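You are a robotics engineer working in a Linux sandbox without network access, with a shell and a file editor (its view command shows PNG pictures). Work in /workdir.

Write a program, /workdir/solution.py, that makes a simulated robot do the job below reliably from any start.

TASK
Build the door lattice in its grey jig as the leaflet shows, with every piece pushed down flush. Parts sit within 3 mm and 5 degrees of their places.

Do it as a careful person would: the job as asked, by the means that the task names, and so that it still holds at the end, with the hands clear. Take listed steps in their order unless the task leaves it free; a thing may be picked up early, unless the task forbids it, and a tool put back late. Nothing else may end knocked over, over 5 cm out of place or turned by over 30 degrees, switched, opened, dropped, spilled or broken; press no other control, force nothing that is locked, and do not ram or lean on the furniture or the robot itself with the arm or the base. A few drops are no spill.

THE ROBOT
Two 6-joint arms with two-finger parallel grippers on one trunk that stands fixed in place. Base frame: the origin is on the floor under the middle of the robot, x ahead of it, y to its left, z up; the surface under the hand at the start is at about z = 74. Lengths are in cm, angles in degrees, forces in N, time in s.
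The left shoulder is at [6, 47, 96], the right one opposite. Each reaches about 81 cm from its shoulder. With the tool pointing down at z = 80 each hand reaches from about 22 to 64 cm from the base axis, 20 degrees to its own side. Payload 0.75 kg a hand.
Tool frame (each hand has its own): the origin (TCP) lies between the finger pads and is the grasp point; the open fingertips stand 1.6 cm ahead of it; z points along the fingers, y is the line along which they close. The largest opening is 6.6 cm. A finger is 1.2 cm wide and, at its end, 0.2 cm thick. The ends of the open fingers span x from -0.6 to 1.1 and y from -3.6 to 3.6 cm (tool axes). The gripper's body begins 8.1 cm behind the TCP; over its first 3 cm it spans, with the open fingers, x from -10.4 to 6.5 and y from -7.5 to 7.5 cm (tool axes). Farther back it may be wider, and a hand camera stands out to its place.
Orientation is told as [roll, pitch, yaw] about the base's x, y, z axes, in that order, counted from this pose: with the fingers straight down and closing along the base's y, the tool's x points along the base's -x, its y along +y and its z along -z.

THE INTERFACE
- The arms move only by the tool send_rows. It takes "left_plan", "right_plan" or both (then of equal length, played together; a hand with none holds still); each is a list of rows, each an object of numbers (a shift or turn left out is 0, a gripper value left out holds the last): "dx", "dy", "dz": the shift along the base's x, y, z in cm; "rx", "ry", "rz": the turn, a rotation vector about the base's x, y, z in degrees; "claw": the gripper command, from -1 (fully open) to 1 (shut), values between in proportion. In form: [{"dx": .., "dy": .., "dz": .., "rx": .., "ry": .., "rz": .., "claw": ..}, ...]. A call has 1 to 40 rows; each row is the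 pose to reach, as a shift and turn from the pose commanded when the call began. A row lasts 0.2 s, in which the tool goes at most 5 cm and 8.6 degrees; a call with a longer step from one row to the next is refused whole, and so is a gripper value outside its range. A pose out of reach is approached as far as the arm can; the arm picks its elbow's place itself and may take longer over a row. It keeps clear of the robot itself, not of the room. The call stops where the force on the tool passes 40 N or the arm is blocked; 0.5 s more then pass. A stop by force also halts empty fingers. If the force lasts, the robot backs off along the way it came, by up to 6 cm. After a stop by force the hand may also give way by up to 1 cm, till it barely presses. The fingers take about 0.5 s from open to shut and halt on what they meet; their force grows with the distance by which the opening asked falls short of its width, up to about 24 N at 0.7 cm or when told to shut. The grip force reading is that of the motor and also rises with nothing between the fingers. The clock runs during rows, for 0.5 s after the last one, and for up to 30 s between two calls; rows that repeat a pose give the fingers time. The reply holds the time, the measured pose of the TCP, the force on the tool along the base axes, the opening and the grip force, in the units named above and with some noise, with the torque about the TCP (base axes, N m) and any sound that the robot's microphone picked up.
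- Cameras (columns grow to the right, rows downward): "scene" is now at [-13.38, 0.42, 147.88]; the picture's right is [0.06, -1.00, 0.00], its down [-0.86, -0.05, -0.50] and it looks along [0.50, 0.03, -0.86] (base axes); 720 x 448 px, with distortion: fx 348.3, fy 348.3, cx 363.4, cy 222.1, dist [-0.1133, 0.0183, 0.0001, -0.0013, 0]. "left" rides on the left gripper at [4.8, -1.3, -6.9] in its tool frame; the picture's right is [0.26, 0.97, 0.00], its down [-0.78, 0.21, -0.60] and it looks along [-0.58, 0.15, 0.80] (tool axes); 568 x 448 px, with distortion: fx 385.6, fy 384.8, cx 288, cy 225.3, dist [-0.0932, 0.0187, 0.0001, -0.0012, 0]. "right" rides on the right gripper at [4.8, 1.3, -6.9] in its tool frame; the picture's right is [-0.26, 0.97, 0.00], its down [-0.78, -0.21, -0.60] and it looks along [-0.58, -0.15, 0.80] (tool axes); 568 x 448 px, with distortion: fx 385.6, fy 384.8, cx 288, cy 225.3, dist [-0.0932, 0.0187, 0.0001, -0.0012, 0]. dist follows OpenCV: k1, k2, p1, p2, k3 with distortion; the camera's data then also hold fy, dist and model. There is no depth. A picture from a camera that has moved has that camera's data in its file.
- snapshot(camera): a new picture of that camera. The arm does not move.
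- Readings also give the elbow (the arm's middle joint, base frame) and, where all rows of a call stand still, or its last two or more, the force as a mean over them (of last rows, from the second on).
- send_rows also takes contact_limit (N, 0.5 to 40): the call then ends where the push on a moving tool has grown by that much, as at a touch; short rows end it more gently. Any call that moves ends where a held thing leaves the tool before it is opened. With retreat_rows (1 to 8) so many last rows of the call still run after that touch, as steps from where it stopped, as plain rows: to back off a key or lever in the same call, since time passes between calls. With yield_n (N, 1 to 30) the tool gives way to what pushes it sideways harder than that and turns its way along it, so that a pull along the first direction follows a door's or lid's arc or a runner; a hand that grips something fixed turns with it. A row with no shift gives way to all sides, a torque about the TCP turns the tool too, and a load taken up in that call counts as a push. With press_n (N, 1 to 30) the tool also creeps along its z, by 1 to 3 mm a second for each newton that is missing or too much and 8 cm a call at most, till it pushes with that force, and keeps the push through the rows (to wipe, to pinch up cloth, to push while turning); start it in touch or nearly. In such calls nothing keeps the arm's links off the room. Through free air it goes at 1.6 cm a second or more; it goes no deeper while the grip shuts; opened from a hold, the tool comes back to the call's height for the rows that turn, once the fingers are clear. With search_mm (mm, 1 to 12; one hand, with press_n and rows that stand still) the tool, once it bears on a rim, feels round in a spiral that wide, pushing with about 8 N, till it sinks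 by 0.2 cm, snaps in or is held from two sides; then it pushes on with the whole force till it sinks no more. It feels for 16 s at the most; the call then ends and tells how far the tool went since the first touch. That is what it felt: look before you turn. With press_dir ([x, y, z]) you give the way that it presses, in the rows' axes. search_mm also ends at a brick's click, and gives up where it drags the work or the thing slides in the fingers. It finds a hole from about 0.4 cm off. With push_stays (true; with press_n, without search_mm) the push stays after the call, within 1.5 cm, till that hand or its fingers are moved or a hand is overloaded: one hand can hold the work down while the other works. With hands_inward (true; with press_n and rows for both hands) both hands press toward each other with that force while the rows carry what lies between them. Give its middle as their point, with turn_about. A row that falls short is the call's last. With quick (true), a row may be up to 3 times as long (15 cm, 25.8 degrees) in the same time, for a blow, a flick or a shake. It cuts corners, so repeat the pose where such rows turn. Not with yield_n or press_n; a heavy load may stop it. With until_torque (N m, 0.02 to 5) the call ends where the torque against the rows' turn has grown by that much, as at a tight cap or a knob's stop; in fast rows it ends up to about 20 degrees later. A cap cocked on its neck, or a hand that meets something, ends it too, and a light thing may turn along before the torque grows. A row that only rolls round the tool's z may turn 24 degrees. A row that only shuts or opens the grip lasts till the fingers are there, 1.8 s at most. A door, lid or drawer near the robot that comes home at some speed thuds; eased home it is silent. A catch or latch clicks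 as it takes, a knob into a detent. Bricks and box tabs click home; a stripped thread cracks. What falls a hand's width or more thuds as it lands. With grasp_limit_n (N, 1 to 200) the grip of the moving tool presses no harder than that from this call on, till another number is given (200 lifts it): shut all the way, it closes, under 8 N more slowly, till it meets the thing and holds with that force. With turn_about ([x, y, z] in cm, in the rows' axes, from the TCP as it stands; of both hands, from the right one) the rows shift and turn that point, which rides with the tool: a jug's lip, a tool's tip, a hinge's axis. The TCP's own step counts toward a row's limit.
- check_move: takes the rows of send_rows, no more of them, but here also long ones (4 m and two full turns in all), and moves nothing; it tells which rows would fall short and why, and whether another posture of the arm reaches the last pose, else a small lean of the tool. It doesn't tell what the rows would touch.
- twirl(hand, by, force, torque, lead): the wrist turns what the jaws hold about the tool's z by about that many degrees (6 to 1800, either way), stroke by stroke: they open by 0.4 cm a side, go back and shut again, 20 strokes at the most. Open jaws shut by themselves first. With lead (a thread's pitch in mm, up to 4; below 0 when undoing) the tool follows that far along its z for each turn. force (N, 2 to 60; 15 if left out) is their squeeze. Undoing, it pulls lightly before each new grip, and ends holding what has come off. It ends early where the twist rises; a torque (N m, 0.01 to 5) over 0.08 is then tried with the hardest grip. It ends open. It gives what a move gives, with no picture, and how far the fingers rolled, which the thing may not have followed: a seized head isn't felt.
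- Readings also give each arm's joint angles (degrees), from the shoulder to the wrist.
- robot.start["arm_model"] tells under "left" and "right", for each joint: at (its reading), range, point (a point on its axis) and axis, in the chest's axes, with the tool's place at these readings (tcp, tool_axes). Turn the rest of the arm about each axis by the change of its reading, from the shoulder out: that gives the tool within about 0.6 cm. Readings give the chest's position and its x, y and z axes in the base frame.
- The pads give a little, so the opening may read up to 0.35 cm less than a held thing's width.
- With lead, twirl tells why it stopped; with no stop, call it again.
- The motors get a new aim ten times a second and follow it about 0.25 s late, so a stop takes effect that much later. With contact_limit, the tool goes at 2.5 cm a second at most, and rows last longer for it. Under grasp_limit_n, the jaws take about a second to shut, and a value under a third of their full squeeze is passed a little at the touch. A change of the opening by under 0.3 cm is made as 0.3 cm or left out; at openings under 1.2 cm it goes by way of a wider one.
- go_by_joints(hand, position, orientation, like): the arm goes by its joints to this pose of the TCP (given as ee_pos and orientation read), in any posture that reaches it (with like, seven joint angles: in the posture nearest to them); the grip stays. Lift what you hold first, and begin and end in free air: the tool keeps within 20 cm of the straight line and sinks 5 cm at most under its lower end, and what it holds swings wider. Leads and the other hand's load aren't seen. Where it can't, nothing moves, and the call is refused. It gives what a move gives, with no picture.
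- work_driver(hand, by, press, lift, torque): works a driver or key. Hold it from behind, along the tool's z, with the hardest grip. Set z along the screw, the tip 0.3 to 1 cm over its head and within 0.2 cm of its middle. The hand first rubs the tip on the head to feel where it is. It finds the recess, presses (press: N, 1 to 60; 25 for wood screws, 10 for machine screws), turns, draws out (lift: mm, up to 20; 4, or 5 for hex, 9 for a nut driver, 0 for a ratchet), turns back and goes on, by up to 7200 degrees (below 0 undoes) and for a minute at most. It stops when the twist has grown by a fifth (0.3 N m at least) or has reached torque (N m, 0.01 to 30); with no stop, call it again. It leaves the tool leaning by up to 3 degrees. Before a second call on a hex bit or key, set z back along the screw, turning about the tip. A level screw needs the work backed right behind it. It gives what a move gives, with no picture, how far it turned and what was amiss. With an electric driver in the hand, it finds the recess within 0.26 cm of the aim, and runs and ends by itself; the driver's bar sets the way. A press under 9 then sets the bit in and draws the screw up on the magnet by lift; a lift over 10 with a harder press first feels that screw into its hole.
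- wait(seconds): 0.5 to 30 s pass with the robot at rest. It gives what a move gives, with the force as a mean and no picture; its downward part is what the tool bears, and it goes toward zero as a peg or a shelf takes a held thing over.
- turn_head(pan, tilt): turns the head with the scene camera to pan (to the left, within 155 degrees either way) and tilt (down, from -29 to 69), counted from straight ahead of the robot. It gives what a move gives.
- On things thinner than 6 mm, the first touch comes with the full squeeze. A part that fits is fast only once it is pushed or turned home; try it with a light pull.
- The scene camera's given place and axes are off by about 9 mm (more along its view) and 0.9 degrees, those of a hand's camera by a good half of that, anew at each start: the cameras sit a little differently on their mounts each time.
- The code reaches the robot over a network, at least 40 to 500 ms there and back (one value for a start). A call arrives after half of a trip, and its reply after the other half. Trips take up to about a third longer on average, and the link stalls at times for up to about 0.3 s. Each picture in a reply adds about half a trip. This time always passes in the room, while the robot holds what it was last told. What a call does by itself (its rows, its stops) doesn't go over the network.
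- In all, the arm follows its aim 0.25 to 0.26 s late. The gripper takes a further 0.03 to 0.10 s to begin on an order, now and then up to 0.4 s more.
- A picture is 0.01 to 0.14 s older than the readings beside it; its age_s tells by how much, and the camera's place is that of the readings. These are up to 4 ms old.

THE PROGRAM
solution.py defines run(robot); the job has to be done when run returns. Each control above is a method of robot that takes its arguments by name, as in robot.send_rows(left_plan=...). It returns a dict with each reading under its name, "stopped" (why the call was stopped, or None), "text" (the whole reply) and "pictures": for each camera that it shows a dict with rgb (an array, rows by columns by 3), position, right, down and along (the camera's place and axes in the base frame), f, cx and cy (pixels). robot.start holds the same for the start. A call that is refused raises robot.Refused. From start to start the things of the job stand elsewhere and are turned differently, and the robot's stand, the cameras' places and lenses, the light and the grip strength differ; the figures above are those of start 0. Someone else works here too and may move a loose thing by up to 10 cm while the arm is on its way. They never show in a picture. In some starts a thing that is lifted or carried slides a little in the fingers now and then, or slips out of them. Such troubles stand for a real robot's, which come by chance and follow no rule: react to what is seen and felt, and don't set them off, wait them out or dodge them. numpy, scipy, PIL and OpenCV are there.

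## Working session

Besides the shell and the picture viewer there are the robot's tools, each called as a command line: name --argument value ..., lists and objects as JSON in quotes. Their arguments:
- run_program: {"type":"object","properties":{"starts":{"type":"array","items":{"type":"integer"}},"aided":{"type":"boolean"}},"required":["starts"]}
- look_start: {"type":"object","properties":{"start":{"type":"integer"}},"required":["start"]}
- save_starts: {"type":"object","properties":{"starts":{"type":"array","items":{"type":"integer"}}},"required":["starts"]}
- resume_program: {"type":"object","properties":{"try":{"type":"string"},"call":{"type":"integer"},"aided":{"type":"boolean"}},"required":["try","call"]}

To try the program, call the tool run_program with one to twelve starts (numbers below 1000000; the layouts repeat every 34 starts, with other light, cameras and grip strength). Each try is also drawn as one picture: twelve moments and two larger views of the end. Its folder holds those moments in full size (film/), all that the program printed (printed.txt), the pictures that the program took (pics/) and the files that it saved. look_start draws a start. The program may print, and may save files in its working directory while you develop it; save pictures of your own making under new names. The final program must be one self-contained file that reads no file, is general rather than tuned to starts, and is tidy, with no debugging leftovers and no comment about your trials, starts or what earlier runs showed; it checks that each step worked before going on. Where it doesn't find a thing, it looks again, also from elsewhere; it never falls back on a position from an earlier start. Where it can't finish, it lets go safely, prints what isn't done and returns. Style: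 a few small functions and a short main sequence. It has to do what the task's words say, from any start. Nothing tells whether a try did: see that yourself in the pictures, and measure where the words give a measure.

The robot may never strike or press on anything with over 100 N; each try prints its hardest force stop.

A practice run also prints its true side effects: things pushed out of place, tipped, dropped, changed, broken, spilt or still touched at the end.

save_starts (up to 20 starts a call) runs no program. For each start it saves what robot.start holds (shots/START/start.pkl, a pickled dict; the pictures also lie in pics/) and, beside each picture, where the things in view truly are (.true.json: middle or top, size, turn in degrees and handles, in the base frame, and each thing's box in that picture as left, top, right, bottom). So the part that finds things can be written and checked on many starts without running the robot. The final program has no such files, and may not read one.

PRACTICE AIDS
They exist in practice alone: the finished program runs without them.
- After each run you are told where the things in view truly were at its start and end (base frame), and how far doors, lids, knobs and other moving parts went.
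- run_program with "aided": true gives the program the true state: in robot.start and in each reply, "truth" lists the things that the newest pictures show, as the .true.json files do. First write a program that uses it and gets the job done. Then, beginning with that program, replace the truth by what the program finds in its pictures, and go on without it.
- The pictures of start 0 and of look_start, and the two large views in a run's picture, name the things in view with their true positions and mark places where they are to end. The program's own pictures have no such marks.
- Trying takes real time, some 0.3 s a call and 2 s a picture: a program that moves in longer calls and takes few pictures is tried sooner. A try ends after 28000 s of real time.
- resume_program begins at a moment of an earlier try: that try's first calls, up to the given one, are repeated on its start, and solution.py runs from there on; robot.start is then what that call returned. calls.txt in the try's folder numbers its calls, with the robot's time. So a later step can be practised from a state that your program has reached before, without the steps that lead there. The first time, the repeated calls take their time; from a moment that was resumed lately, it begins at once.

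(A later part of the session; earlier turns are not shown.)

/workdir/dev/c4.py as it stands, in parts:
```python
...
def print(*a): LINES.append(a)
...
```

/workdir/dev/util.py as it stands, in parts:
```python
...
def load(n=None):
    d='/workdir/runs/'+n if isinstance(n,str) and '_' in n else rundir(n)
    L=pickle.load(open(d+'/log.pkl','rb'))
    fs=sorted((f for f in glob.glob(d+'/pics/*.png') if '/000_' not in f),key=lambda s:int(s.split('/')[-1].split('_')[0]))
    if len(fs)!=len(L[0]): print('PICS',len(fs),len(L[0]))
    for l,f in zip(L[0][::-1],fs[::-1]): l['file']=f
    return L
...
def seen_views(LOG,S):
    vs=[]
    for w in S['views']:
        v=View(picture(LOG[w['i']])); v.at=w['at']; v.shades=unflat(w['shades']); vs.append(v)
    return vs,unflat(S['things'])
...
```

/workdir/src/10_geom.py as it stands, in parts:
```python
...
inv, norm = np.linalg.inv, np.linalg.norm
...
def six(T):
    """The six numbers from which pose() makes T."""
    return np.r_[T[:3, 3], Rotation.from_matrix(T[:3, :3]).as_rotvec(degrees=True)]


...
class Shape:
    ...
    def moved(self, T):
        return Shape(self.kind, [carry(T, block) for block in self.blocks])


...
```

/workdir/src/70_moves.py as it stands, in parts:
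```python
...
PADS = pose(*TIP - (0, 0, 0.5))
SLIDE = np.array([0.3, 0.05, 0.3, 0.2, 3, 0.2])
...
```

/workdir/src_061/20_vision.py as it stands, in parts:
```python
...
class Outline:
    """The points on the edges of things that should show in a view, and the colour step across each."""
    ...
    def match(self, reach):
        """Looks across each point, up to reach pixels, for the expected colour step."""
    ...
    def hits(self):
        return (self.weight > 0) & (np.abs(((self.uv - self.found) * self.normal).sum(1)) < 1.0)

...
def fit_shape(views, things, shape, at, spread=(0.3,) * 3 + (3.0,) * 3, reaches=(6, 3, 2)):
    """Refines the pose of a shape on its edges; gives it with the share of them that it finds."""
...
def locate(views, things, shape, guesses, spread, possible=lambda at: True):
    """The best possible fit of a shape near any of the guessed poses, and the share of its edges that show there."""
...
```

```bash
cd /workdir && grep -h 'sight' runs/06[12]_*/dbg.txt | python3 -c "
import sys,re,numpy as np
from collections import defaultdict
D=defaultdict(list)
for l in sys.stdin:
    w=l.split(); b=[np.array(x.split(),float) for x in re.findall(r'\[([^\]]*)\]',l)]
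    if b[1][0]>-15: D[w[1]+w[2]].append((float(w[3]),np.linalg.norm(b[0][:3])))
for k,v in sorted(D.items()):
    v=np.array(v); print(k,len(v),'share',np.percentile(v[:,0],[0,25,50,75]).round(2),'slide',np.percentile(v[:,1],[50,90,100]).round(2))
"; grep -n 'sight' runs/059_*/dbg.txt runs/06[012]_*/dbg.txt | python3 -c "
import sys,re,numpy as np
for l in sys.stdin:
    b=[np.array(x.split(),float) for x in re.findall(r'\[([^\]]*)\]',l)]
    if np.linalg.norm(b[0][:3])>0.42: print(l[5:150].rstrip().replace('/dbg.txt',''))
"
```

```text
bar1 22 share [0.28 0.72 0.75 0.79] slide [0.24 0.35 2.09]
bar2 23 share [0.58 0.65 0.66 0.74] slide [0.17 0.3  0.41]
bar3 23 share [0.52 0.67 0.69 0.74] slide [0.07 0.15 0.85]
bar4 20 share [0.52 0.63 0.68 0.76] slide [0.08 0.16 0.68]
bar5 46 share [0.56 0.69 0.73 0.77] slide [0.09 0.14 0.21]
bar6 41 share [0.69 0.76 0.8  0.83] slide [0.1  0.17 0.32]
bar7 38 share [0.5  0.64 0.66 0.69] slide [0.08 0.14 0.35]
bar8 39 share [0.53 0.64 0.7  0.74] slide [0.11 0.17 0.19]
ring1 34 share [0.83 0.91 0.94 0.95] slide [0.09 0.14 0.3 ]
ring2 34 share [0.8  0.91 0.92 0.93] slide [0.06 0.12 0.52]
ring3 38 share [0.66 0.8  0.86 0.9 ] slide [0.06 0.14 0.17]
ring4 36 share [0.7  0.79 0.84 0.88] slide [0.05 0.13 0.62]
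strip1 44 share [0.78 0.86 0.88 0.93] slide [0.13 0.23 0.32]
strip2 37 share [0.7  0.8  0.86 0.89] slide [0.07 0.12 0.22]
strip3 38 share [0.58 0.71 0.74 0.77] slide [0.06 0.16 0.27]
strip4 80 share [0.4  0.55 0.59 0.62] slide [0.06 0.1  0.22]
strip5 44 share [0.69 0.79 0.84 0.87] slide [0.08 0.15 0.24]
strip6 36 share [0.46 0.56 0.62 0.69] slide [0.07 0.12 0.23]
strip7 34 share [0.41 0.53 0.56 0.64] slide [0.07 0.15 0.23]
strip8 41 share [0.38 0.56 0.63 0.72] slide [0.08 0.2  0.73]
059_start116:1235:    sight strip 8 0.68 [ 0.15  0.01  0.44 -0.07 -0.25 -0.03] [ -7.09  -6.19   2.13   0.18   0.4  -44.4 ]
059_start136:1027:    sight bar 1 0.28 [ 0.43  0.06 -0.17  0.02 -0.15  0.37] [ -19.57   -0.25    3.01 -135.61    0.54    0.53]
059_start136:1189:    sight bar 1 0.37 [-0.18 -0.04  0.41 -0.25  6.2   0.07] [-14.91  -3.9    0.99 128.75 120.9    0.98]
059_start138:981:    sight ring 4 0.94 [-0.02 -0.    0.57  0.07  0.52 -0.03] [ -6.87   0.12   2.43   0.14   0.82 134.73]
059_start141:704:    sight strip 5 0.16 [-0.49 -0.21 -0.89 -0.21  9.78 -0.02] [-20.39  -0.15   3.5   11.33  -5.15 134.22]
059_start144:757:    sight strip 7 0.44 [ 0.23  0.3  -0.28  0.28 -2.98 -0.04] [-7.06  6.59  1.39  0.85 -2.94 44.61]
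059_start144:786:    sight strip 7 0.5 [-0.37 -0.23  0.18  0.08  0.61 -0.22] [-7.2   5.31  1.54 -0.33  0.23 44.98]
061_start116:1103:    sight ring 2 0.8 [0.37 0.   0.36 0.08 1.39 0.02] [ -0.43   6.56   2.03  -1.94   0.84 -45.22]
061_start136:129:    sight bar 4 0.52 [ 0.19 -0.05  0.65  0.09 -0.01  0.02] [-10.47  -0.24   2.15  -0.02   0.11 -90.4 ]
061_start146:1042:    sight bar 1 0.38 [ 1.19  0.13 -0.15  0.   -0.18  0.25] [ -20.18    0.16    2.6  -135.48    0.05    0.41]
061_start146:1120:    sight bar 1 0.5 [-0.23 -0.07 -0.35 -0.06  1.2  -0.06] [ -16.94    2.4     1.91  129.61 -123.39   -2.2 ]
061_start146:1159:    sight bar 1 0.4 [-1.   -0.02  0.7   0.46  2.28  0.23] [ -18.1     0.78    2.22 -135.58   -1.18    2.89]
061_start146:1165:    sight bar 1 0.51 [ 2.17  0.04 -0.23  0.51  8.08  0.4 ] [-15.76  -6.24   0.43 128.22 117.77  -1.26]
061_start146:1235:    sight bar 1 0.52 [-0.16 -0.08  0.55  0.08  9.48  0.27] [-18.52  -0.37   1.8  -62.42  73.62 -62.55]
061_start146:1283:    sight bar 1 0.28 [ 2.09  0.06 -0.11  0.33  4.36  0.15] [-13.59  -8.63   0.83 132.26 121.61   6.18]
061_start148:99:    sight bar 3 0.57 [ 0.38  0.01  0.76 -0.71  4.53 -0.35] [-3.44  0.08  1.55  3.17 -3.76 90.36]
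061_start152:989:    sight ring 4 0.7 [ 0.05 -0.    0.62 -0.07  1.91 -0.07] [ -7.23   0.18   1.86   1.84   2.8  135.14]
062_start147:1000:    sight strip 8 0.48 [ 0.15  0.08 -0.71  0.56  5.39  0.82] [ -6.93  -6.21   3.31   7.13  -2.   134.72]
062_start147:1065:    sight strip 8 0.58 [-0.28  0.    0.48 -0.32 -6.25 -1.08] [ -19.81    0.13    2.36    6.73    3.22 -133.47]
062_start171:41:    sight bar 1 0.75 [-0.3  -0.06  0.42 -0.39 -1.88 -0.35] [ 10.6   -0.2    2.67   1.47  -1.52 -89.35]
062_start172:518:    sight bar 3 0.51 [-0.7  -0.04  0.25  0.13  1.14 -0.03] [-19.2   -0.63   2.68 -68.26  70.34 -68.07]
```

```bash
cd /workdir && cat > tmp/sl.py <<'EOF'
exec(open('/workdir/dev/util.py').read())
import re
run='062_start147'; L=load(run); T=open(f'/workdir/runs/{run}/dbg.txt').read().split('\n')
S=pickle.loads(L[5]['strip 8 held']); held=S['grip']['held']; cam=S['arms'][S['grip']['arm']]['camera']
for k in (128,129,130,131):
    vs,th=seen_views(L[0],L[4][k]); shape=th[-1][0]; things=th[:-1]
    pads=vs[1].at@inv(cam)@PADS; between=inv(PADS)@held; sh=shape.moved(between)
    fits=[locate(vs,things,sh,[pads],SLIDE*j) for j in (1,3)]+[fit_shape(vs,things,sh,pads,SLIDE,(3,2,2))]
    for at,share in fits:
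        os_=[Outline(v,things+[(sh,at)],[len(things)],3).match(2) for v in vs]
        print(k,round(share,2),six(inv(pads)@at),six(at@between),[(int(o.hits().sum()),len(o.uv)) for o in os_])
EOF
python3 tmp/sl.py
```

```text
128 0.48 [-0.06  0.01 -0.09  0.04 -0.13  0.14] [ -6.82  -6.4    2.78   0.36   0.04 135.55] [(13, 33), (89, 190)]
128 0.6 [ 0.15  0.08 -0.71  0.56  5.39  0.82] [ -6.93  -6.21   3.31   7.13  -2.   134.72] [(3, 28), (120, 180)]
128 0.45 [-0.05  0.01 -0.08 -0.03 -0.33  0.12] [ -6.82  -6.39   2.77   0.1    0.06 135.57] [(15, 33), (92, 197)]
129 0.55 [-0.08  0.   -0.05  0.02 -2.82  0.12] [ -6.44  -6.72   1.12  -7.47   2.19 135.82] [(29, 38), (108, 201)]
129 0.57 [-0.09 -0.   -0.04  0.13 -2.89  0.17] [ -6.44  -6.73   1.11  -7.5    2.35 135.77] [(26, 37), (108, 201)]
129 0.57 [-0.09 -0.   -0.04  0.01 -2.89  0.13] [ -6.43  -6.73   1.11  -7.56   2.21 135.81] [(26, 37), (109, 201)]
130 0.58 [-0.09  0.   -0.06 -0.01 -5.69  0.13] [ -6.43  -6.73   1.09  -8.09   2.17 135.96] [(25, 34), (115, 208)]
130 0.58 [-0.09 -0.01 -0.04  0.33 -5.94  0.13] [ -6.43  -6.73   1.07  -8.23   2.7  135.94] [(23, 32), (112, 202)]
130 0.58 [-0.09 -0.   -0.06  0.01 -5.65  0.13] [ -6.43  -6.73   1.09  -8.03   2.17 135.96] [(24, 33), (115, 208)]
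131 0.48 [-0.07  0.03 -0.01 -0.   -5.34 -0.2 ] [ -6.44  -6.62   0.98  -5.34   0.68 136.16] [(20, 32), (96, 207)]
131 0.55 [ -0.1    0.03  -0.28  -0.05 -13.25  -0.48] [ -6.41  -6.65   1.37 -14.75   4.41 135.83] [(16, 25), (124, 218)]
131 0.46 [-0.    0.02  0.14  0.   -1.23 -0.11] [ -6.5   -6.57   0.76  -0.44  -1.29 136.18] [(17, 31), (87, 189)]
```

```bash
cd /workdir && awk '/^POINT strip 5 held\+ /{c++} c>=1{print} /POINT strip 5 done/{exit}' runs/062_start154/dbg.txt | grep -v 'look\|  #' | sed 's/along=.*ahead=\[ *\([0-9.]*\).*\] -> /RUB \1 -> /' | cut -c1-150 | grep -v 'measure bar' | head -120; awk '/^POINT strip 1 held /{c++} c>=1{print} /POINT strip 1 done/{exit}' runs/062_start147/dbg.txt | grep -v 'look\|  #' | sed 's/along=.*ahead=\[ *\([0-9.]*\).*\] -> /RUB \1 -> /' | cut -c1-150 | head -24
```

```text
POINT strip 5 held+ 895
    sight strip 5 0.84 [-0.03 -0.02 -0.07  0.03 -0.14  0.17] [  6.5    7.     2.57   0.26  -0.25 134.94]
      settle [-0.33  0.02 -0.42]
      settle [ 0.12  0.05 -0.04]
      go along=[0.1 0. ] up=[1.6  1.05] -> [-0.14 -0.18  1.46  0.02 -2.18 -0.16] 1.57
      go up=1.42 down=2 -> [ 0.05 -0.04  1.07 -0.06 -2.18  0.09] 1.18
      go up=1.08 ahead=0 left=0 down=0 -> [-0.01 -0.05  1.13 -0.06 -2.08 -0.01] 1.23
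    sight strip 5 0.85 [ 0.01  0.   -0.07 -0.02 -7.33 -0.02] [  6.67   6.65   1.46  -6.35   2.42 134.94]
    measure strip 5 0.99 [ 0.07 -0.01  1.49 -2.1   4.81  0.34] [  6.56   6.66   1.39  -6.69  -0.13 135.23]
   push strip 5 left [-1.43  0.    0.8 ] [-17.26 -41.67 -42.72] 26
      settle [-0.05 -0.04  0.16]
      settle [-0.04 -0.01 -0.14]
      settle [-0.03 -0.04 -0.08]
      press 2 [ 0.12 -0.01  1.61]
      press 9 [0.01 0.19 1.12]
      press 16 [0.07 0.   0.91]
      press 26 [-0.64 -0.43  0.07]
    measure strip 5 0.98 [  0.23  -0.03   0.89  -1.09 -12.4   -1.55] [  6.46   6.78   0.79  13.98  -7.29 132.8 ]
strip 5 left (0, 2.7, 0.0, 180, 41) [ 6.6  6.6 -0.1] 5.1
    measure strip 5 0.96 [ 0.02  0.   -0.    0.03  0.01 -0.08] [  6.44   6.8    0.8   13.98  -7.23 132.73]
      settle [-0.07 -0.   -0.18]
      gripped 0.37 [-0.22  0.02 -0.3  -0.1   0.01  0.12]
POINT strip 5 held++ 943
   hold down right -3.3 1.5 [  5.24 -19.54  29.69]
      settle [ 0.09 -0.05  0.16]
      settle [-0.04 -0.05 -0.13]
      settle [0.09 0.05 0.1 ]
      settle [-0.15 -0.1  -0.34]
      press 2 [ 0.06 -0.01  0.04]
      press 9 [ 0.01 -0.02  0.03]
      press 22 [ 0.01 -0.01  0.  ]
    sight strip 5 0.88 [-0.    0.01  0.02 -0.02 -0.03  0.04] [  6.3    6.82   2.18   1.43  -0.34 135.02]
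      settle [-0.18  0.08  0.08]
      settle [-0.15  0.07  0.04]
      go along=[0.1 0. ] up=[1.6  1.05] -> [-0.13  0.03  1.42  0.01 -1.64 -0.14] 1.5
      go up=1.35 down=2 -> [-0.    0.05  1.23 -0.09 -2.33  0.02] 1.34
      go up=1.19 down=2 -> [-0.05  0.05  0.91 -0.01 -2.14 -0.24] 1.01
      go up=0.91 ahead=0 left=0 down=0 -> [-0.08  0.02  0.87 -0.16 -2.13 -0.22] 0.97
    sight strip 5 0.91 [-0.02  0.01 -0.13 -0.19 -9.14  0.01] [  6.6    6.59   1.3   -8.23   2.82 134.77]
    measure strip 5 0.99 [ 0.02 -0.01  1.36 -1.67  6.63  0.46] [  6.59   6.62   1.26  -8.64   1.27 135.26]
    measure strip 1 1.0 [-0.01  0.01  0.8  -1.21 -0.5   0.07] [ 6.59  6.6   0.73 -0.96 -0.95 45.07]
    measure strip 2 1.0 [-0.01 -0.02  0.    0.83  0.17 -0.05] [  6.58  -6.61  -0.1    0.85  -0.16 -45.05]
    measure strip 3 1.0 [-0.   -0.01 -0.   -0.36 -0.75 -0.38] [ -6.59   6.61  -0.06   0.71  -0.79 134.61]
    measure strip 4 1.0 [ 0.    0.02 -0.   -0.05  0.27  0.09] [  -6.59   -6.61   -0.1     0.29    0.19 -134.91]
RISEN strip 1 (np.float64(0.013068464570770532), array([0.86, 0.79]))
    measure strip 1 0.99 [-0.01 -0.01  0.84 -4.37 -0.54  0.21] [ 6.61  6.58  0.74 -3.93 -2.23 45.18]
   push strip 1 left [0.8 0.  0.8] [-11.51 -42.97 -28.5 ] 26
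      settle [-0.01  0.04 -0.04]
      press 2 [ 0.08 -0.08  0.93]
      press 9 [-0.01  0.13  0.32]
      press 16 [0.05 0.1  0.18]
      press 26 [0.04 0.1  0.08]
    measure strip 1 0.97 [ 0.    0.    0.05 -3.62  0.43 -0.17] [ 6.6   6.6  -0.05 -3.6  -1.02 44.81]
   push strip 5 left [-1.43  0.    0.8 ] [-17.26 -41.67 -42.72] 26
      settle [-0.16 -0.04 -0.08]
      settle [ 0.08 -0.05  0.33]
      settle [-0.02  0.17 -0.39]
      settle [ 0.17 -0.12  0.23]
      press 2 [-0.04 -0.04  1.27]
      press 9 [-0.13  0.02  0.77]
      press 16 [-0.03 -0.08  0.29]
      press 26 [-0.16 -0.2   0.25]
      press 26 [-0.23 -0.18  0.05]
    measure strip 5 1.0 [ 0.03  0.02  0.01 -1.83 -0.27 -0.47] [  6.56   6.61  -0.09  -0.57  -2.29 134.52]
POINT strip 5 done 1022
POINT strip 1 held 672
    sight strip 1 0.83 [-0.25 -0.01  0.2   0.03 -1.51 -0.05] [   6.72    6.79    2.99    0.79    0.59 -134.91]
      settle [ 0.12  0.04 -0.27]
      settle [-0.07  0.03 -0.26]
      settle [-0.15  0.07 -0.18]
      settle [0.25 0.02 0.23]
      go along=[0.1 0. ] up=[1.6  1.05] -> [-0.03  0.01  0.81 -0.03 -2.25  0.16] 0.92
      go up=0.82 ahead=0 left=0 down=0 -> [-0.05  0.04  0.78 -0.05 -1.95  0.05] 0.88
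    sight strip 1 0.96 [-0.01 -0.02  0.05 -0.   -7.19 -0.36] [   6.63    6.64    1.06    6.08    2.35 -134.64]
   hold down left -10.2 5 [  0. -35.   0.]
      settle [ 0.08 -0.01  0.19]
      settle [-0.03  0.11 -0.19]
      settle [-0.06 -0.09  0.01]
      press 2 [ 0.07 -0.07  0.12]
      press 9 [ 0.08 -0.04  0.11]
      press 22 [0.07 0.02 0.13]
    sight strip 1 0.91 [-0.07 -0.06  0.07  0.36 -0.83 -0.1 ] [   5.99    6.11    2.68    0.36   -0.37 -134.97]
    sight strip 1 0.88 [-0.06  0.02  0.    0.15 -1.19 -0.26] [-20.11   0.09   2.61   0.8    0.56 -89.86]
      settle [-0.07  0.08 -0.19]
      settle [ 0.23 -0.08 -0.17]
      settle [-0.05  0.15  0.05]
      settle [-0.07  0.01 -0.21]
      go up=-0.15 -> [-0.07  0.12  0.04  0.08  0.09  0.28] 0.04
strip 1 right (0, 2.7, 0.0, 180, 47) [ 6.6  6.6 -0.1] 9.8
```

```bash
cd /workdir && wc -l src/* && cat src/10_geom.py src/20_vision.py
```

```text
  282 src/10_geom.py
  288 src/20_vision.py
  237 src/30_arm.py
   91 src/40_survey.py
  146 src/50_holds.py
  156 src/60_bench.py
  471 src/70_moves.py
   76 src/80_main.py
 1747 total
"""Builds the door lattice in its jig.

The program fits the edges of the kit's known shapes to its pictures. From the jig, each arm first learns where
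its hand truly is. Then each piece, in the leaflet's order, is looked at, carried, felt into its joints and pushed
down, till the pictures show it flush. A piece that has been moved or has fallen is sought and taken up again.

Lengths are in cm and angles in degrees. Poses are 4 x 4 matrices in the jig's frame: its origin
is the middle of the jig at the height of the rim, x points away from the robot and y to its left.
"""
from contextlib import suppress
from functools import partial
from itertools import islice, product

import cv2
import numpy as np
from scipy.optimize import least_squares
from scipy.spatial.transform import Rotation

inv, norm = np.linalg.inv, np.linalg.norm


class Trouble(Exception):
    """A step did not work out."""


# ------------------------------------------------------------------------------------ poses

def pose(x=0.0, y=0.0, z=0.0, rx=0.0, ry=0.0, rz=0.0):
    """A shift and a turn, the turn given as a rotation vector."""
    T = np.eye(4)
    T[:3, :3] = cv2.Rodrigues(np.radians([rx, ry, rz]).astype(float))[0]
    T[:3, 3] = x, y, z
    return T


def frame(axes, origin):
    T = np.eye(4)
    T[:3, :3] = Rotation.from_matrix(axes).as_matrix()
    T[:3, 3] = origin
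    return T


def six(T):
    """The six numbers from which pose() makes T."""
    return np.r_[T[:3, 3], Rotation.from_matrix(T[:3, :3]).as_rotvec(degrees=True)]


def change(A, B):
    """The shift and the turn from A to B, along the outer axes."""
    return np.r_[B[:3, 3] - A[:3, 3], six(B @ inv(A))[3:]]


def changed(A, step):
    B = pose(0, 0, 0, *step[3:]) @ A
    B[:3, 3] = A[:3, 3] + step[:3]
    return B


def carry(T, points):
    return np.asarray(points, float) @ T[:3, :3].T + T[:3, 3]


def raised(T, height):
    return pose(z=height) @ T


def unit(v):
    return v / np.maximum(norm(v, axis=-1, keepdims=True), 1e-9)


def heading(v):
    return np.degrees(np.arctan2(v[1], v[0]))


# ------------------------------------------------------------------------------------ shapes

COLOUR = {'jig': (205, 216, 220), 'mat': (98, 122, 155), 'tray': (205, 178, 137),
          'dark': (138, 102, 84), 'light': (255, 238, 202), 'strip': (222, 150, 100),
          'ring': (175, 75, 62), 'robot': (20, 20, 20)}
HEIGHT = 1.6
FLOOR, TABLE, GROOVE = -0.9, -2.1, -1.8
INNER, OUTER, CELL = 3.3, 10.2, 6.6
WIDTH = {'dark': 1.2, 'light': 0.6, 'strip': 0.5, 'ring': 5.0}
LENGTH = {'dark': 23.6, 'light': 23.6, 'strip': 8.37, 'ring': 5.0}
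PLAY, RING_FLATS = 0.04, 5.92
TIP = np.array([0.34, 0.0, 1.57])


def ring_of(outline, z):
    return np.c_[outline, np.full(len(outline), z)]


def oblong(x0, x1, y0, y1):
    return np.array([[x0, y0], [x1, y0], [x1, y1], [x0, y1]], float)


def prism(outline, z0, z1, turn=0):
    return carry(pose(rz=turn), [ring_of(outline, z0), ring_of(outline, z1)])


def box(x0, x1, y0, y1, z0, z1, turn=0):
    return prism(oblong(x0, x1, y0, y1), z0, z1, turn)


class Shape:
    """Convex blocks of one colour, each given by the corners of its two end faces."""

    def __init__(self, kind, blocks):
        self.kind, self.colour = kind, np.array(COLOUR[kind], float)
        self.blocks = blocks
        self.planes, edges = [], []
        for low, high in blocks:
            low_next, high_next = np.roll(low, -1, 0), np.roll(high, -1, 0)
            ends = [np.cross(face[1] - face[0], face[2] - face[1]) for face in (low, high)]
            normals = unit(np.r_[np.cross(high_next - low, high - low_next), ends])
            points = np.r_[(low + high_next) / 2, low[:1], high[:1]]
            normals *= np.sign(((points - np.r_[low, high].mean(0)) * normals).sum(1))[:, None]
            self.planes.append((normals, (normals * points).sum(1)))
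            edges += [*zip(low, low_next), *zip(high, high_next), *zip(low, high)]
        self.edges = np.array(edges)

    def moved(self, T):
        return Shape(self.kind, [carry(T, block) for block in self.blocks])


def lap_cuts():
    """Where the laps of a bar, and the pockets of the jig, begin and end."""
    half = [OUTER + 0.6 + PLAY, OUTER - 0.6 - PLAY, INNER + 0.3 + PLAY, INNER - 0.3 - PLAY]
    return [-c for c in half] + half[::-1]


def jig_shape():
    cuts = lap_cuts()
    blocks = [box(-13.2, 13.2, -13.2, 13.2, TABLE, FLOOR)]
    for turn in (0, 90, 180, 270):
        blocks += [box(11.86, 13.2, -13.2, 13.2, TABLE, 0, turn),
                   box(cuts[7], 13.2, cuts[7], 13.2, TABLE, 0, turn)]
        blocks += [box(10.88, 12, cuts[i], cuts[i + 1], FLOOR, 0, turn) for i in (1, 3, 5)]
    return Shape('jig', blocks)


def lap_level(laps_up):
    return (-HEIGHT / 2, 0) if laps_up else (0, HEIGHT / 2)


def bar_shape(kind, laps_up):
    w, end = WIDTH[kind] / 2, LENGTH[kind] / 2
    cuts = [-end, *lap_cuts(), end]
    return Shape(kind, [box(-end, end, -w, w, *lap_level(laps_up))] +
                 [box(cuts[i], cuts[i + 1], -w, w, *lap_level(not laps_up)) for i in range(0, 10, 2)])


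def strip_shape(laps_up):
    w, end = WIDTH['strip'] / 2, LENGTH['strip'] / 2
    half = [[w + PLAY, -w], [end - w, -w], [end, 0], [end - w, w], [w + PLAY, w]]
    return Shape('strip', [box(-w - PLAY, w + PLAY, -w, w, *lap_level(laps_up))] +
                 [prism(half, -HEIGHT / 2, HEIGHT / 2, turn) for turn in (0, 180)])


def ring_shape(out=WIDTH['ring'] / 2, wall=0.6):
    cut, hole = RING_FLATS / 2 ** 0.5 - out, out - wall
    mitre = (cut + out) / 2
    side = [[hole, -hole], [mitre, -mitre], [out, -cut], [out, cut], [mitre, mitre], [hole, hole]]
    return Shape('ring', [prism(side, -HEIGHT / 2, HEIGHT / 2, turn) for turn in (0, 90, 180, 270)])


def finger_blocks(margin=0.0):
    """The finger on the tool's +y side, as it stands when shut: its point, its middle and its root."""
    grow = margin * np.array([-1, 1, -1, 1])
    tip, neck, waist, root = (ring_of(oblong(*np.array(sides) + grow), z) for *sides, z in (
        (-0.14, 0.84, -0.01, 0.165, 1.53 + margin), (-1.3, 1.43, 0.32, 1.65, -1.5),
        (-2.0, 2.3, 0.42, 2.4, -2.6), (-3.0, 2.85, 0.55, 2.8, -4.0)))
    tip[1:3] += 0.029 * (tip - neck)[1:3]
    return [(tip, neck), (neck, waist), (waist, root), box(-3.0, 2.85, 0.55, 2.8, -8, -4.0)]


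TRAYS = [(-13.2, 12.2, 16.03, 43.43), (-12.77, 9.37, -29.5, -16.47)]
BENCH = [(jig_shape(), np.eye(4)),
         (Shape('tray', [box(*tray, TABLE, -1.4) for tray in TRAYS]), np.eye(4)),
         (Shape('mat', [box(-200, 200, -200, 200, TABLE - 1, TABLE)]), np.eye(4))]
FINGER_POINT, FINGER_SHADE = Shape('robot', finger_blocks()[:1]), Shape('robot', finger_blocks(0.06))
FINGER_ROOT = Shape('robot', FINGER_SHADE.blocks[1:])
PALM = Shape('robot', [box(-2.7, 2.7, -7.7, 7.7, -11.3, -8), box(-3, 3, -3, 3, -23, -11),
                       box(-10.6, -3, -2.5, 2.5, -16.5, -10.3), box(2.7, 6.7, -2.5, 2.5, -9.3, -5.9)])


class Piece:
    """A piece of the lattice, where it is and where it belongs. Its x runs along it, its origin is its middle."""

    def __init__(self, name, kind, laps_up, at, lost=False):
        self.name, self.kind, self.laps_up = name, kind, laps_up
        self.at, self.lost, self.place = at, lost, None
        self.strayed, self.tried = False, []
        self.width, self.length = WIDTH[kind], LENGTH[kind]
        self.is_bar, self.is_ring = kind in ('dark', 'light'), kind == 'ring'
        self.is_lower_bar, self.is_upper_bar = self.is_bar and laps_up, self.is_bar and not laps_up
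        self.shape = (ring_shape() if self.is_ring else
                      bar_shape(kind, laps_up) if self.is_bar else strip_shape(laps_up))
        self.turns = [pose(rz=turn) for turn in range(0, 360, 90 if self.is_ring else 180)]
        self.ends = np.array([carry(turn, (self.length / 2, 0, 0)) for turn in self.turns])
        side = (np.linspace((2.2, -1.6, 0), (2.2, 1.6, 0), 4) if self.is_ring else
                np.linspace((0.06, 0, 0), (0.47, 0, 0), 7) * self.length)
        self.core = np.concatenate([carry(turn, side) for turn in self.turns])

    def alike(self, at):
        """The poses in which it looks the same as in this one."""
        return [at @ turn for turn in self.turns]

    def aligned(self):
        """Where it is, told with its x as near as can be to that of its place."""
        return max(self.alike(self.at), key=lambda at: at[:3, 0] @ self.place[:3, 0])

    def roll(self):
        """The turn about its length that brings the side which is now up to where its top is; to lean is to lie."""
        return max((0,) if self.is_ring else (0, 90, -90, 180),
                   key=lambda roll: (self.at @ pose(rx=roll))[2, 2] + 0.4 * (roll % 180 > 0))

    def untwisted(self):
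        """Its pose without the roll that closing fingers take out."""
        return self.at if self.is_ring else self.at @ pose(rx=-heading((self.at @ pose(rx=self.roll()))[2, 2:0:-1]))

    def section(self, roll):
        """Its width and height when it lies with such a roll."""
        return (HEIGHT, self.width) if roll % 180 else (self.width, HEIGHT)

    def thickness(self, at=None):
        """Its height as it now lies, or in another pose."""
        return np.abs((self.at if at is None else at)[2, 1:3]) @ (0 if self.is_ring else self.width, HEIGHT)

    def misfit(self):
        """How far its ends stray sideways from their places, and how high each stands above its place."""
        misses = carry(self.aligned(), self.ends) - carry(self.place, self.ends)
        return norm(misses[:, :2], axis=1).max() if self.at[2, 2] > 0.85 else np.inf, misses[:, 2]

    def spread(self, along, aside, up):
        """Doubts about its pose, from those about the place of its ends."""
        pitch, yaw = np.degrees([up, aside]) / (self.length / 2)
        return np.array([along, aside, up, pitch if self.is_ring else min(10 * up, 3), pitch, yaw])

    def is_flush(self, within=0.17):
        stray, heights = self.misfit()
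        return stray < 0.3 and heights.max() < within

    def has_entered(self):
        """Whether it has found its joints, so that a push would send it home."""
        stray, heights = self.misfit()
        if not self.is_bar:
            return stray < 0.17 and heights.mean() < 1.45 or not self.laps_up and stray < 0.2 and heights.min() < 1.25
        if self.is_lower_bar:
            return stray < 0.25 and heights.max() < 0.5
        return stray < 0.2 and heights.mean() < 1.45 and abs(self.at[2, 1]) < 0.15

    def may_topple(self):
        """Whether it is a lower strip with one end still on top of its corner, so that nothing holds the other."""
        return self.kind == 'strip' and self.laps_up and self.misfit()[1].max() > 1.53

    def may_bind(self):
        """Whether it reaches down into the lattice, which is light and may come up with it."""
        lowest = carry(self.at, self.ends)[:, 2].min() - self.thickness() / 2
        return np.abs(self.at[:2, 3]).max() < 12 and lowest < 0.4 and not self.is_lower_bar


def kit():
    """The bars and strips, each in its groove, and the rings, which have yet to be found."""
    z = GROOVE + HEIGHT / 2
    bars = [Piece(f'bar {i + 1}', 'dark' if i % 4 in (0, 3) else 'light', i < 4, pose(-0.5, y, z))
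            for i, y in enumerate((17.5, 21.03, 24.3, 27.83, 31.62, 35.15, 38.42, 41.96))]
    strips = [Piece(f'strip {i + 1}', 'strip', i < 4, pose(-7.7 if i < 4 else 4.3, -17.6 - 3.595 * (i % 4), z))
              for i in range(8)]
    pieces = bars + strips + [Piece(f'ring {i + 1}', 'ring', True, pose(0, -35, z), lost=True) for i in range(4)]
    for piece, place in zip(pieces, leaflet()):
        piece.place = place
    return pieces


def leaflet():
    """The places in the leaflet's order: lower bars, upper bars, lower strips, upper strips, rings."""
    z, lines = FLOOR + HEIGHT / 2, (OUTER, INNER, -INNER, -OUTER)
    corners = [(x, y) for x in (CELL, -CELL) for y in (CELL, -CELL)]
    return ([pose(x, 0, z, rz=90) for x in lines] + [pose(0, y, z) for y in lines] +
            [pose(x, y, z, rz=heading((x, y)) + turn) for turn in (0, 90) for x, y in corners] +
            [pose(x, y, z, rz=45) for x, y in ((CELL, 0), (0, CELL), (0, -CELL), (-CELL, 0))])


# ------------------------------------------------------------------------------------ seeing

UNSEEN = 0.25
HUE_BOOST = 3.0 * np.eye(3) - 2.0 / 3


class View:
    """A picture, with the pose that the robot reads for its camera and the pose found for it."""

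    def __init__(self, picture):
        self.rgb = picture['rgb']
        self.image = cv2.GaussianBlur(self.rgb.astype(np.float32), (0, 0), 0.7)
        self.focus = np.array([picture['f'], picture.get('fy', picture['f'])], float)
        self.centre = np.array([picture['cx'], picture['cy']], float)
        self.dist = np.array(picture.get('dist', np.zeros(5)), float)
        self.read = frame(np.c_[picture['right'], picture['down'], picture['along']], picture['position'])
        self.at = self.read
        self.shades = []

    def pixels(self, points):
        """Pixels of points that are given in the camera's frame."""
        depth = np.maximum(points[..., 2], 1e-2)
        x, y = points[..., 0] / depth, points[..., 1] / depth
        k1, k2, p1, p2, _ = self.dist
        r2 = np.minimum(x * x + y * y, 2.5)
        radial = 1 + r2 * (k1 + k2 * r2)
        return np.stack([x * radial + 2 * p1 * x * y + p2 * (r2 + 2 * x * x),
                         y * radial + 2 * p2 * x * y + p1 * (r2 + 2 * y * y)], -1) * self.focus + self.centre

    def rays(self, step):
        """The rays (x, y, 1) of every so many pixels."""
        uv = np.stack(np.meshgrid(*(np.arange(0.0, size, step) for size in self.rgb.shape[1::-1])), -1)
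        matrix = np.r_[np.c_[np.diag(self.focus), self.centre], [[0, 0, 1]]]
        return cv2.convertPointsToHomogeneous(cv2.undistortPoints(uv.reshape(-1, 1, 2), matrix, self.dist))[:, 0]

    def slid(self, at, level):
        """A pose, slid along the line of sight to another level."""
        sight = (at - self.at)[:3, 3]
        return pose(*sight * (level - at[2, 3]) / sight[2]) @ at

    def from_above(self, xs, ys, z):
        """The picture as it falls on a level grid; black where the camera does not see it."""
        x, y = np.meshgrid(xs, ys, indexing='ij')
        uv = self.pixels(carry(inv(self.at), np.stack([x, y, np.full_like(x, z)], -1))).astype(np.float32)
        return cv2.remap(self.image, uv, None, cv2.INTER_LINEAR)


def lookup(image, uv):
    return cv2.remap(image, uv.astype(np.float32), None, cv2.INTER_LINEAR, borderMode=cv2.BORDER_REPLICATE)


def cast(things, camera, rays):
    """For rays (x, y, 1) in the camera's frame: the depth, the expected colour and the thing they meet."""
    depth, colour, owner = np.full(len(rays), 1e4), np.zeros((len(rays), 3)), np.full(len(rays), -1)
    for index, (shape, at) in enumerate(things):
        local = inv(camera) @ at
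        eye = inv(local)[:3, 3]
        for block, (normals, offsets) in zip(shape.blocks, shape.planes):
            corners = carry(local, block).reshape(-1, 3)
            near = np.arange(len(rays) if corners[:, 2].max() > 0 else 0)
            if corners[:, 2].min() > 0.1:
                flat = corners[:, :2] / corners[:, 2:]
                (x0, y0), (x1, y1) = flat.min(0), flat.max(0)
                near = np.flatnonzero((rays[:, 0] > x0) & (rays[:, 0] < x1) & (rays[:, 1] > y0) & (rays[:, 1] < y1))
            if not len(near):
                continue
            slope = rays[near] @ local[:3, :3] @ normals.T + 1e-12
            reach = (offsets - normals @ eye) / slope
            entry = np.where(slope < 0, reach, -1e9)
            enter, leave = entry.max(1), np.where(slope > 0, reach, 1e9).min(1)
            hit = (enter > 0) & (enter < leave) & (enter < depth[near])
            light = 0.5 + 0.5 * np.clip(normals @ at[2, :3], -0.5, 1)
            depth[near[hit]], owner[near[hit]] = enter[hit], index
            colour[near[hit]] = shape.colour * light[entry.argmax(1)[hit], None]
    return depth, colour, owner


def edge_points(view, shape, at, spacing):
    """Points along the edges of a shape that fall inside the picture, and the edges' directions."""
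    local = inv(view.at) @ at
    start, run = shape.edges[:, 0], shape.edges[:, 1] - shape.edges[:, 0]
    distance = np.maximum(norm(carry(local, start + run / 2), axis=1), 8)
    counts = np.clip(np.round(norm(run, axis=1) / distance * view.focus[0] / spacing), 1, 150).astype(int)
    counts[norm(run, axis=1) > 80] = 0
    edge = np.repeat(np.arange(len(run)), counts)
    share = (np.arange(len(edge)) - np.repeat(np.cumsum(counts) - counts, counts) + 0.5) / counts[edge]
    points = start[edge] + run[edge] * share[:, None]
    seen = carry(local, points)
    uv = view.pixels(seen)
    inside = ((seen[:, 2] > 1) & (norm(seen[:, :2], axis=1) < 1.4 * seen[:, 2]) &
              (uv > 4).all(1) & (uv < np.array(view.rgb.shape[1::-1]) - 5).all(1))
    return points[inside], seen[inside], unit(run[edge[inside]]) @ local[:3, :3].T


class Outline:
    """The points on the edges of things that should show in a view, and the colour step across each."""

    def __init__(self, view, things, wanted=None, spacing=5.0):
        wanted = range(len(things)) if wanted is None else wanted
        parts = [edge_points(view, *things[i], spacing) for i in wanted]
        owner = np.repeat(wanted, [len(part[0]) for part in parts])
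        points, seen, along = (np.concatenate(column) for column in zip(*parts))
        across = np.cross(unit(seen), along)
        side = unit(across) * norm(seen, axis=1, keepdims=True) / view.focus[0]
        rays = np.concatenate([seen + step * side for step in (-2, -0.05, 0.05, 2, -4, 4)])
        depth, colour, met = cast(things + view.shades, view.at, rays / rays[:, 2:])
        depth, colour, met = depth.reshape(6, -1), colour.reshape(6, -1, 3), met.reshape(6, -1)
        front, size = np.where(depth[1] < depth[2], met[1], met[2]), norm(colour[2] - colour[1], axis=1)
        shows = ((np.abs(np.minimum(depth[1], depth[2]) - seen[:, 2]) < 0.04) & (front == owner) &
                 (met[:4] < len(things)).all(0) & (norm(across, axis=1) > 0.15))
        stands_out = ((size > 25) & (norm(colour[[0, 3]] - colour[1:3], axis=2) < 1).all(0) &
                      (norm(colour[4:] - colour[1:3], axis=2) < 2 * size).all(0))
        good = shows & stands_out
        self.view, self.owner, self.points = view, owner[good], points[good]
        self.step = unit((colour[2] - colour[1])[good] @ HUE_BOOST) @ HUE_BOOST
        self.uv = view.pixels(seen[good])
        tangent = unit(view.pixels(seen[good] + 0.01 * along[good]) - self.uv)
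        normal = tangent[:, ::-1] * [1, -1]
        self.normal = normal * np.sign(((view.pixels(seen[good] + side[good]) - self.uv) * normal).sum(1))[:, None]
        self.world = np.zeros_like(self.points)
        for i in wanted:
            self.world[self.owner == i] = carry(things[i][1], self.points[self.owner == i])

    def match(self, reach):
        """Looks across each point, up to reach pixels, for the expected colour step."""
        self.found, self.weight = self.uv, np.zeros(len(self.uv))
        if not len(self.uv):
            return self
        offsets = np.arange(-reach - 1, reach + 1.01, 0.5)
        line = self.uv[:, None] + offsets[:, None] * self.normal[:, None]
        tangent = (self.normal[:, ::-1] * [1, -1])[:, None]
        profile = sum(lookup(self.view.image, line + k * tangent) for k in (-1, 0, 1)) / 3
        rise = ((profile[:, 2:] - profile[:, :-2]) * self.step[:, None]).sum(2)
        offsets = offsets[1:-1]
        best = (rise * np.exp(-0.5 * (offsets / (reach + 0.5)) ** 2))[:, 1:-1].argmax(1) + 1
        before, peak, after = (rise[np.arange(len(rise)), best + k] for k in (-1, 0, 1))
        fine = 0.5 * (before - after) / np.minimum(before - 2 * peak + after, -1e-6)
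        self.found = self.uv + (offsets[best] + 0.5 * np.clip(fine, -1, 1))[:, None] * self.normal
        self.weight = np.where((peak > 6) & (np.abs(fine) < 1), np.minimum(peak / 25, 1), 0)
        return self

    def misses(self, seen):
        """By how many pixels points in the camera's frame miss the edges that were found."""
        return ((self.view.pixels(seen) - self.found) * self.normal).sum(1)

    def hits(self):
        return (self.weight > 0) & (np.abs(((self.uv - self.found) * self.normal).sum(1)) < 1.0)

    def contrast(self, uv, blur):
        """How well the picture bears out the colour steps, for many sets of pixels at once."""
        image = cv2.GaussianBlur(self.view.image, (0, 0), blur)
        gap = 1.2 * blur * self.normal
        rise = ((lookup(image, uv + gap) - lookup(image, uv - gap)) * self.step).sum(-1)
        return np.tanh(rise / 50).sum(-1)


def scatter(points, steps):
    """Copies of the points, each copy moved by one row of steps."""
    turns = Rotation.from_rotvec(steps[:, 3:], degrees=True).as_matrix()
    return points @ turns.transpose(0, 2, 1) + steps[:, None, :3]


def evolve(score, spread, rounds=6, crowd=1500):
    """The step of six numbers that scores best, by random search in a narrowing cloud."""
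    random = np.random.default_rng(0)
    spread = np.array(spread, float)
    steps = random.normal(size=(crowd, 6)) * spread
    steps[0] = 0
    for k in range(rounds):
        elite = steps[np.argsort(-score(steps, 0.7 ** k))[:crowd // 40]]
        offspring = np.repeat(elite, 19, 0)
        steps = np.r_[elite, offspring + random.normal(size=offspring.shape) * spread * 0.3 * 0.62 ** k]
    return elite[0]


def search_camera(view, things, spread, blur=6.0):
    """Moves the view's camera, from far off, to where the things fit the picture best."""
    outline = Outline(view, things, spacing=18)
    seen = carry(inv(view.at), outline.world)
    step = evolve(lambda steps, k: outline.contrast(view.pixels(scatter(seen, steps)), max(blur * k, 1)), spread)
    view.at = view.at @ inv(pose(*step))


def solve(residuals, spread, so_far, scale):
    """Robust Gauss-Newton steps, with each unknown held near -so_far by its spread."""
    x = np.zeros(len(spread))
    r = residuals(x)
    J = np.stack([(residuals(x + 1e-3 * e) - r) / 1e-3 for e in np.eye(len(x))], 1)
    hold = (0.5 / spread) ** 2
    for _ in range(8):
        weight = 1 / (1 + ((r + J @ x) / scale) ** 2)
        x = -np.linalg.solve(J.T @ (J * weight[:, None]) + np.diag(hold), J.T @ (weight * r) + hold * so_far)
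    return x


def fit_camera(view, things, spread=(0.1,) * 3 + (0.2,) * 3, reaches=(4, 2)):
    """Refines the view's camera on the edges of the things; gives the share of them that it finds."""
    so_far = np.zeros(6)
    for reach in reaches:
        outline = Outline(view, things).match(reach)
        seen = carry(inv(view.at), outline.world)
        step = solve(lambda x: outline.weight * outline.misses(carry(pose(*x), seen)),
                     np.array(spread), so_far, max(reach / 5, 0.4))
        view.at, so_far = view.at @ inv(pose(*step)), so_far + step
    hits = (outline.weight > 0) & (np.abs(outline.misses(carry(pose(*step), seen))) < 0.7)
    return hits.sum() / max(len(hits), 100)


def search_shape(views, things, shape, at, spread, blur=0.25):
    """The pose, within about spread of the given one, at which a shape fits the pictures best."""
    outlines = [Outline(view, things + [(shape, at)], [len(things)], spacing=8) for view in views]
    outlines = [outline for outline in outlines if len(outline.uv)]

    def score(steps, k):
        total = -((steps / spread) ** 2).sum(1)
        for o in outlines:
            local = inv(o.view.at) @ at
            size = o.view.focus[0] / max(norm(local[:3, 3]), 8)
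            total += o.contrast(o.view.pixels(carry(local, scatter(o.points, steps))), max(blur * size * k, 0.8))
        return total

    return at @ pose(*evolve(score, spread))


def fit_shape(views, things, shape, at, spread=(0.3,) * 3 + (3.0,) * 3, reaches=(6, 3, 2)):
    """Refines the pose of a shape on its edges; gives it with the share of them that it finds."""
    so_far = np.zeros(6)
    for reach in reaches:
        outlines = [Outline(view, things + [(shape, at)], [len(things)], 3).match(reach) for view in views]

        def misses(x):
            return np.concatenate([o.misses(carry(inv(o.view.at) @ at @ pose(*x), o.points)) for o in outlines])

        weight = np.concatenate([o.weight for o in outlines])
        step = solve(lambda x: weight * misses(x), np.array(spread) / 3, so_far, max(reach / 5, 0.5))
        hits = (weight > 0) & (np.abs(misses(step)) < 1.0)
        at, so_far = at @ pose(*step), so_far + step
    return at, hits.sum() / max(len(hits), 40)


def locate(views, things, shape, guesses, spread, possible=lambda at: True):
    """The best possible fit of a shape near any of the guessed poses, and the share of its edges that show there."""
    fits = []
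    for at in guesses:
        for scale in (1, 0.4) if max(spread[:3]) > 0.45 else (1,):
            at = search_shape(views, things, shape, at, scale * np.array(spread), 0.6 * scale * max(spread[:3]))
        at, share = fit_shape(views, things, shape, at, spread, (3, 2, 2))
        fits.append((at, share * possible(at)))
    return max(fits, key=lambda fit: fit[1])


def tints(colours):
    """Colours as a brightness and two hues, in units that just tell the things here apart."""
    r, g, b = np.moveaxis(np.log(colours + 8), -1, 0)
    return np.stack([(r + g + b) / 1.5, (r - g) / 0.1, (g - b) / 0.1], -1)


def evidence(view, things, kind):
    """A map at half size of where a view shows the colour of a kind of piece, though no known thing has it there."""
    def unlike(colour):
        return np.min([norm(seen - tints(np.multiply(colour, light)), axis=2) for light in (0.3, 0.5, 0.75, 1)], 0)

    rays, seen = view.rays(2), tints(view.image[::2, ::2])
    depth, expected, owner = cast(things + view.shades, view.at, rays)
    x, y, _ = carry(view.at, rays * depth[:, None]).T
    on_mat = (x > -33) & (x < (35 if kind == 'ring' else 14.5)) & (y > -59) & (y < 44)
    known, expected = ((owner < len(things)) & on_mat).reshape(seen.shape[:2]), tints(expected).reshape(seen.shape)
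    seen -= np.median((seen - expected)[known], 0) if known.any() else 0
    rivals = [norm(seen - np.roll(expected, (i, j), (0, 1)), axis=2) for i in (-1, 0, 1) for j in (-1, 0, 1)]
    rivals.append(unlike(COLOUR['strip' if kind == 'ring' else 'ring']))
    found = np.clip(np.min(rivals, 0) - unlike(COLOUR[kind]), 0, 1).astype(np.float32)
    return np.where(known, cv2.morphologyEx(found, cv2.MORPH_OPEN, np.ones((2, 2))), np.float32(UNSEEN))


def search_colour(views, maps, points, at, spread):
    """The pose, within about spread of the given one, at which most of the points fall on evidence; and their share."""
    def score(steps, k):
        total = -0.003 * ((steps / spread) ** 2).sum(1)
        for view, found in zip(views, maps):
            uv = view.pixels(carry(inv(view.at) @ at, scatter(points, steps))).astype(np.float32) / 2
            blurred = cv2.GaussianBlur(found, (0, 0), max(5 * k, 1.5))
            total += cv2.remap(blurred, uv, None, cv2.INTER_LINEAR, borderValue=UNSEEN).mean(1)
        return total / len(views)

    step = evolve(score, spread, rounds=10, crowd=16000)
    return at @ pose(*step), score(step[None], 0)[0]
```

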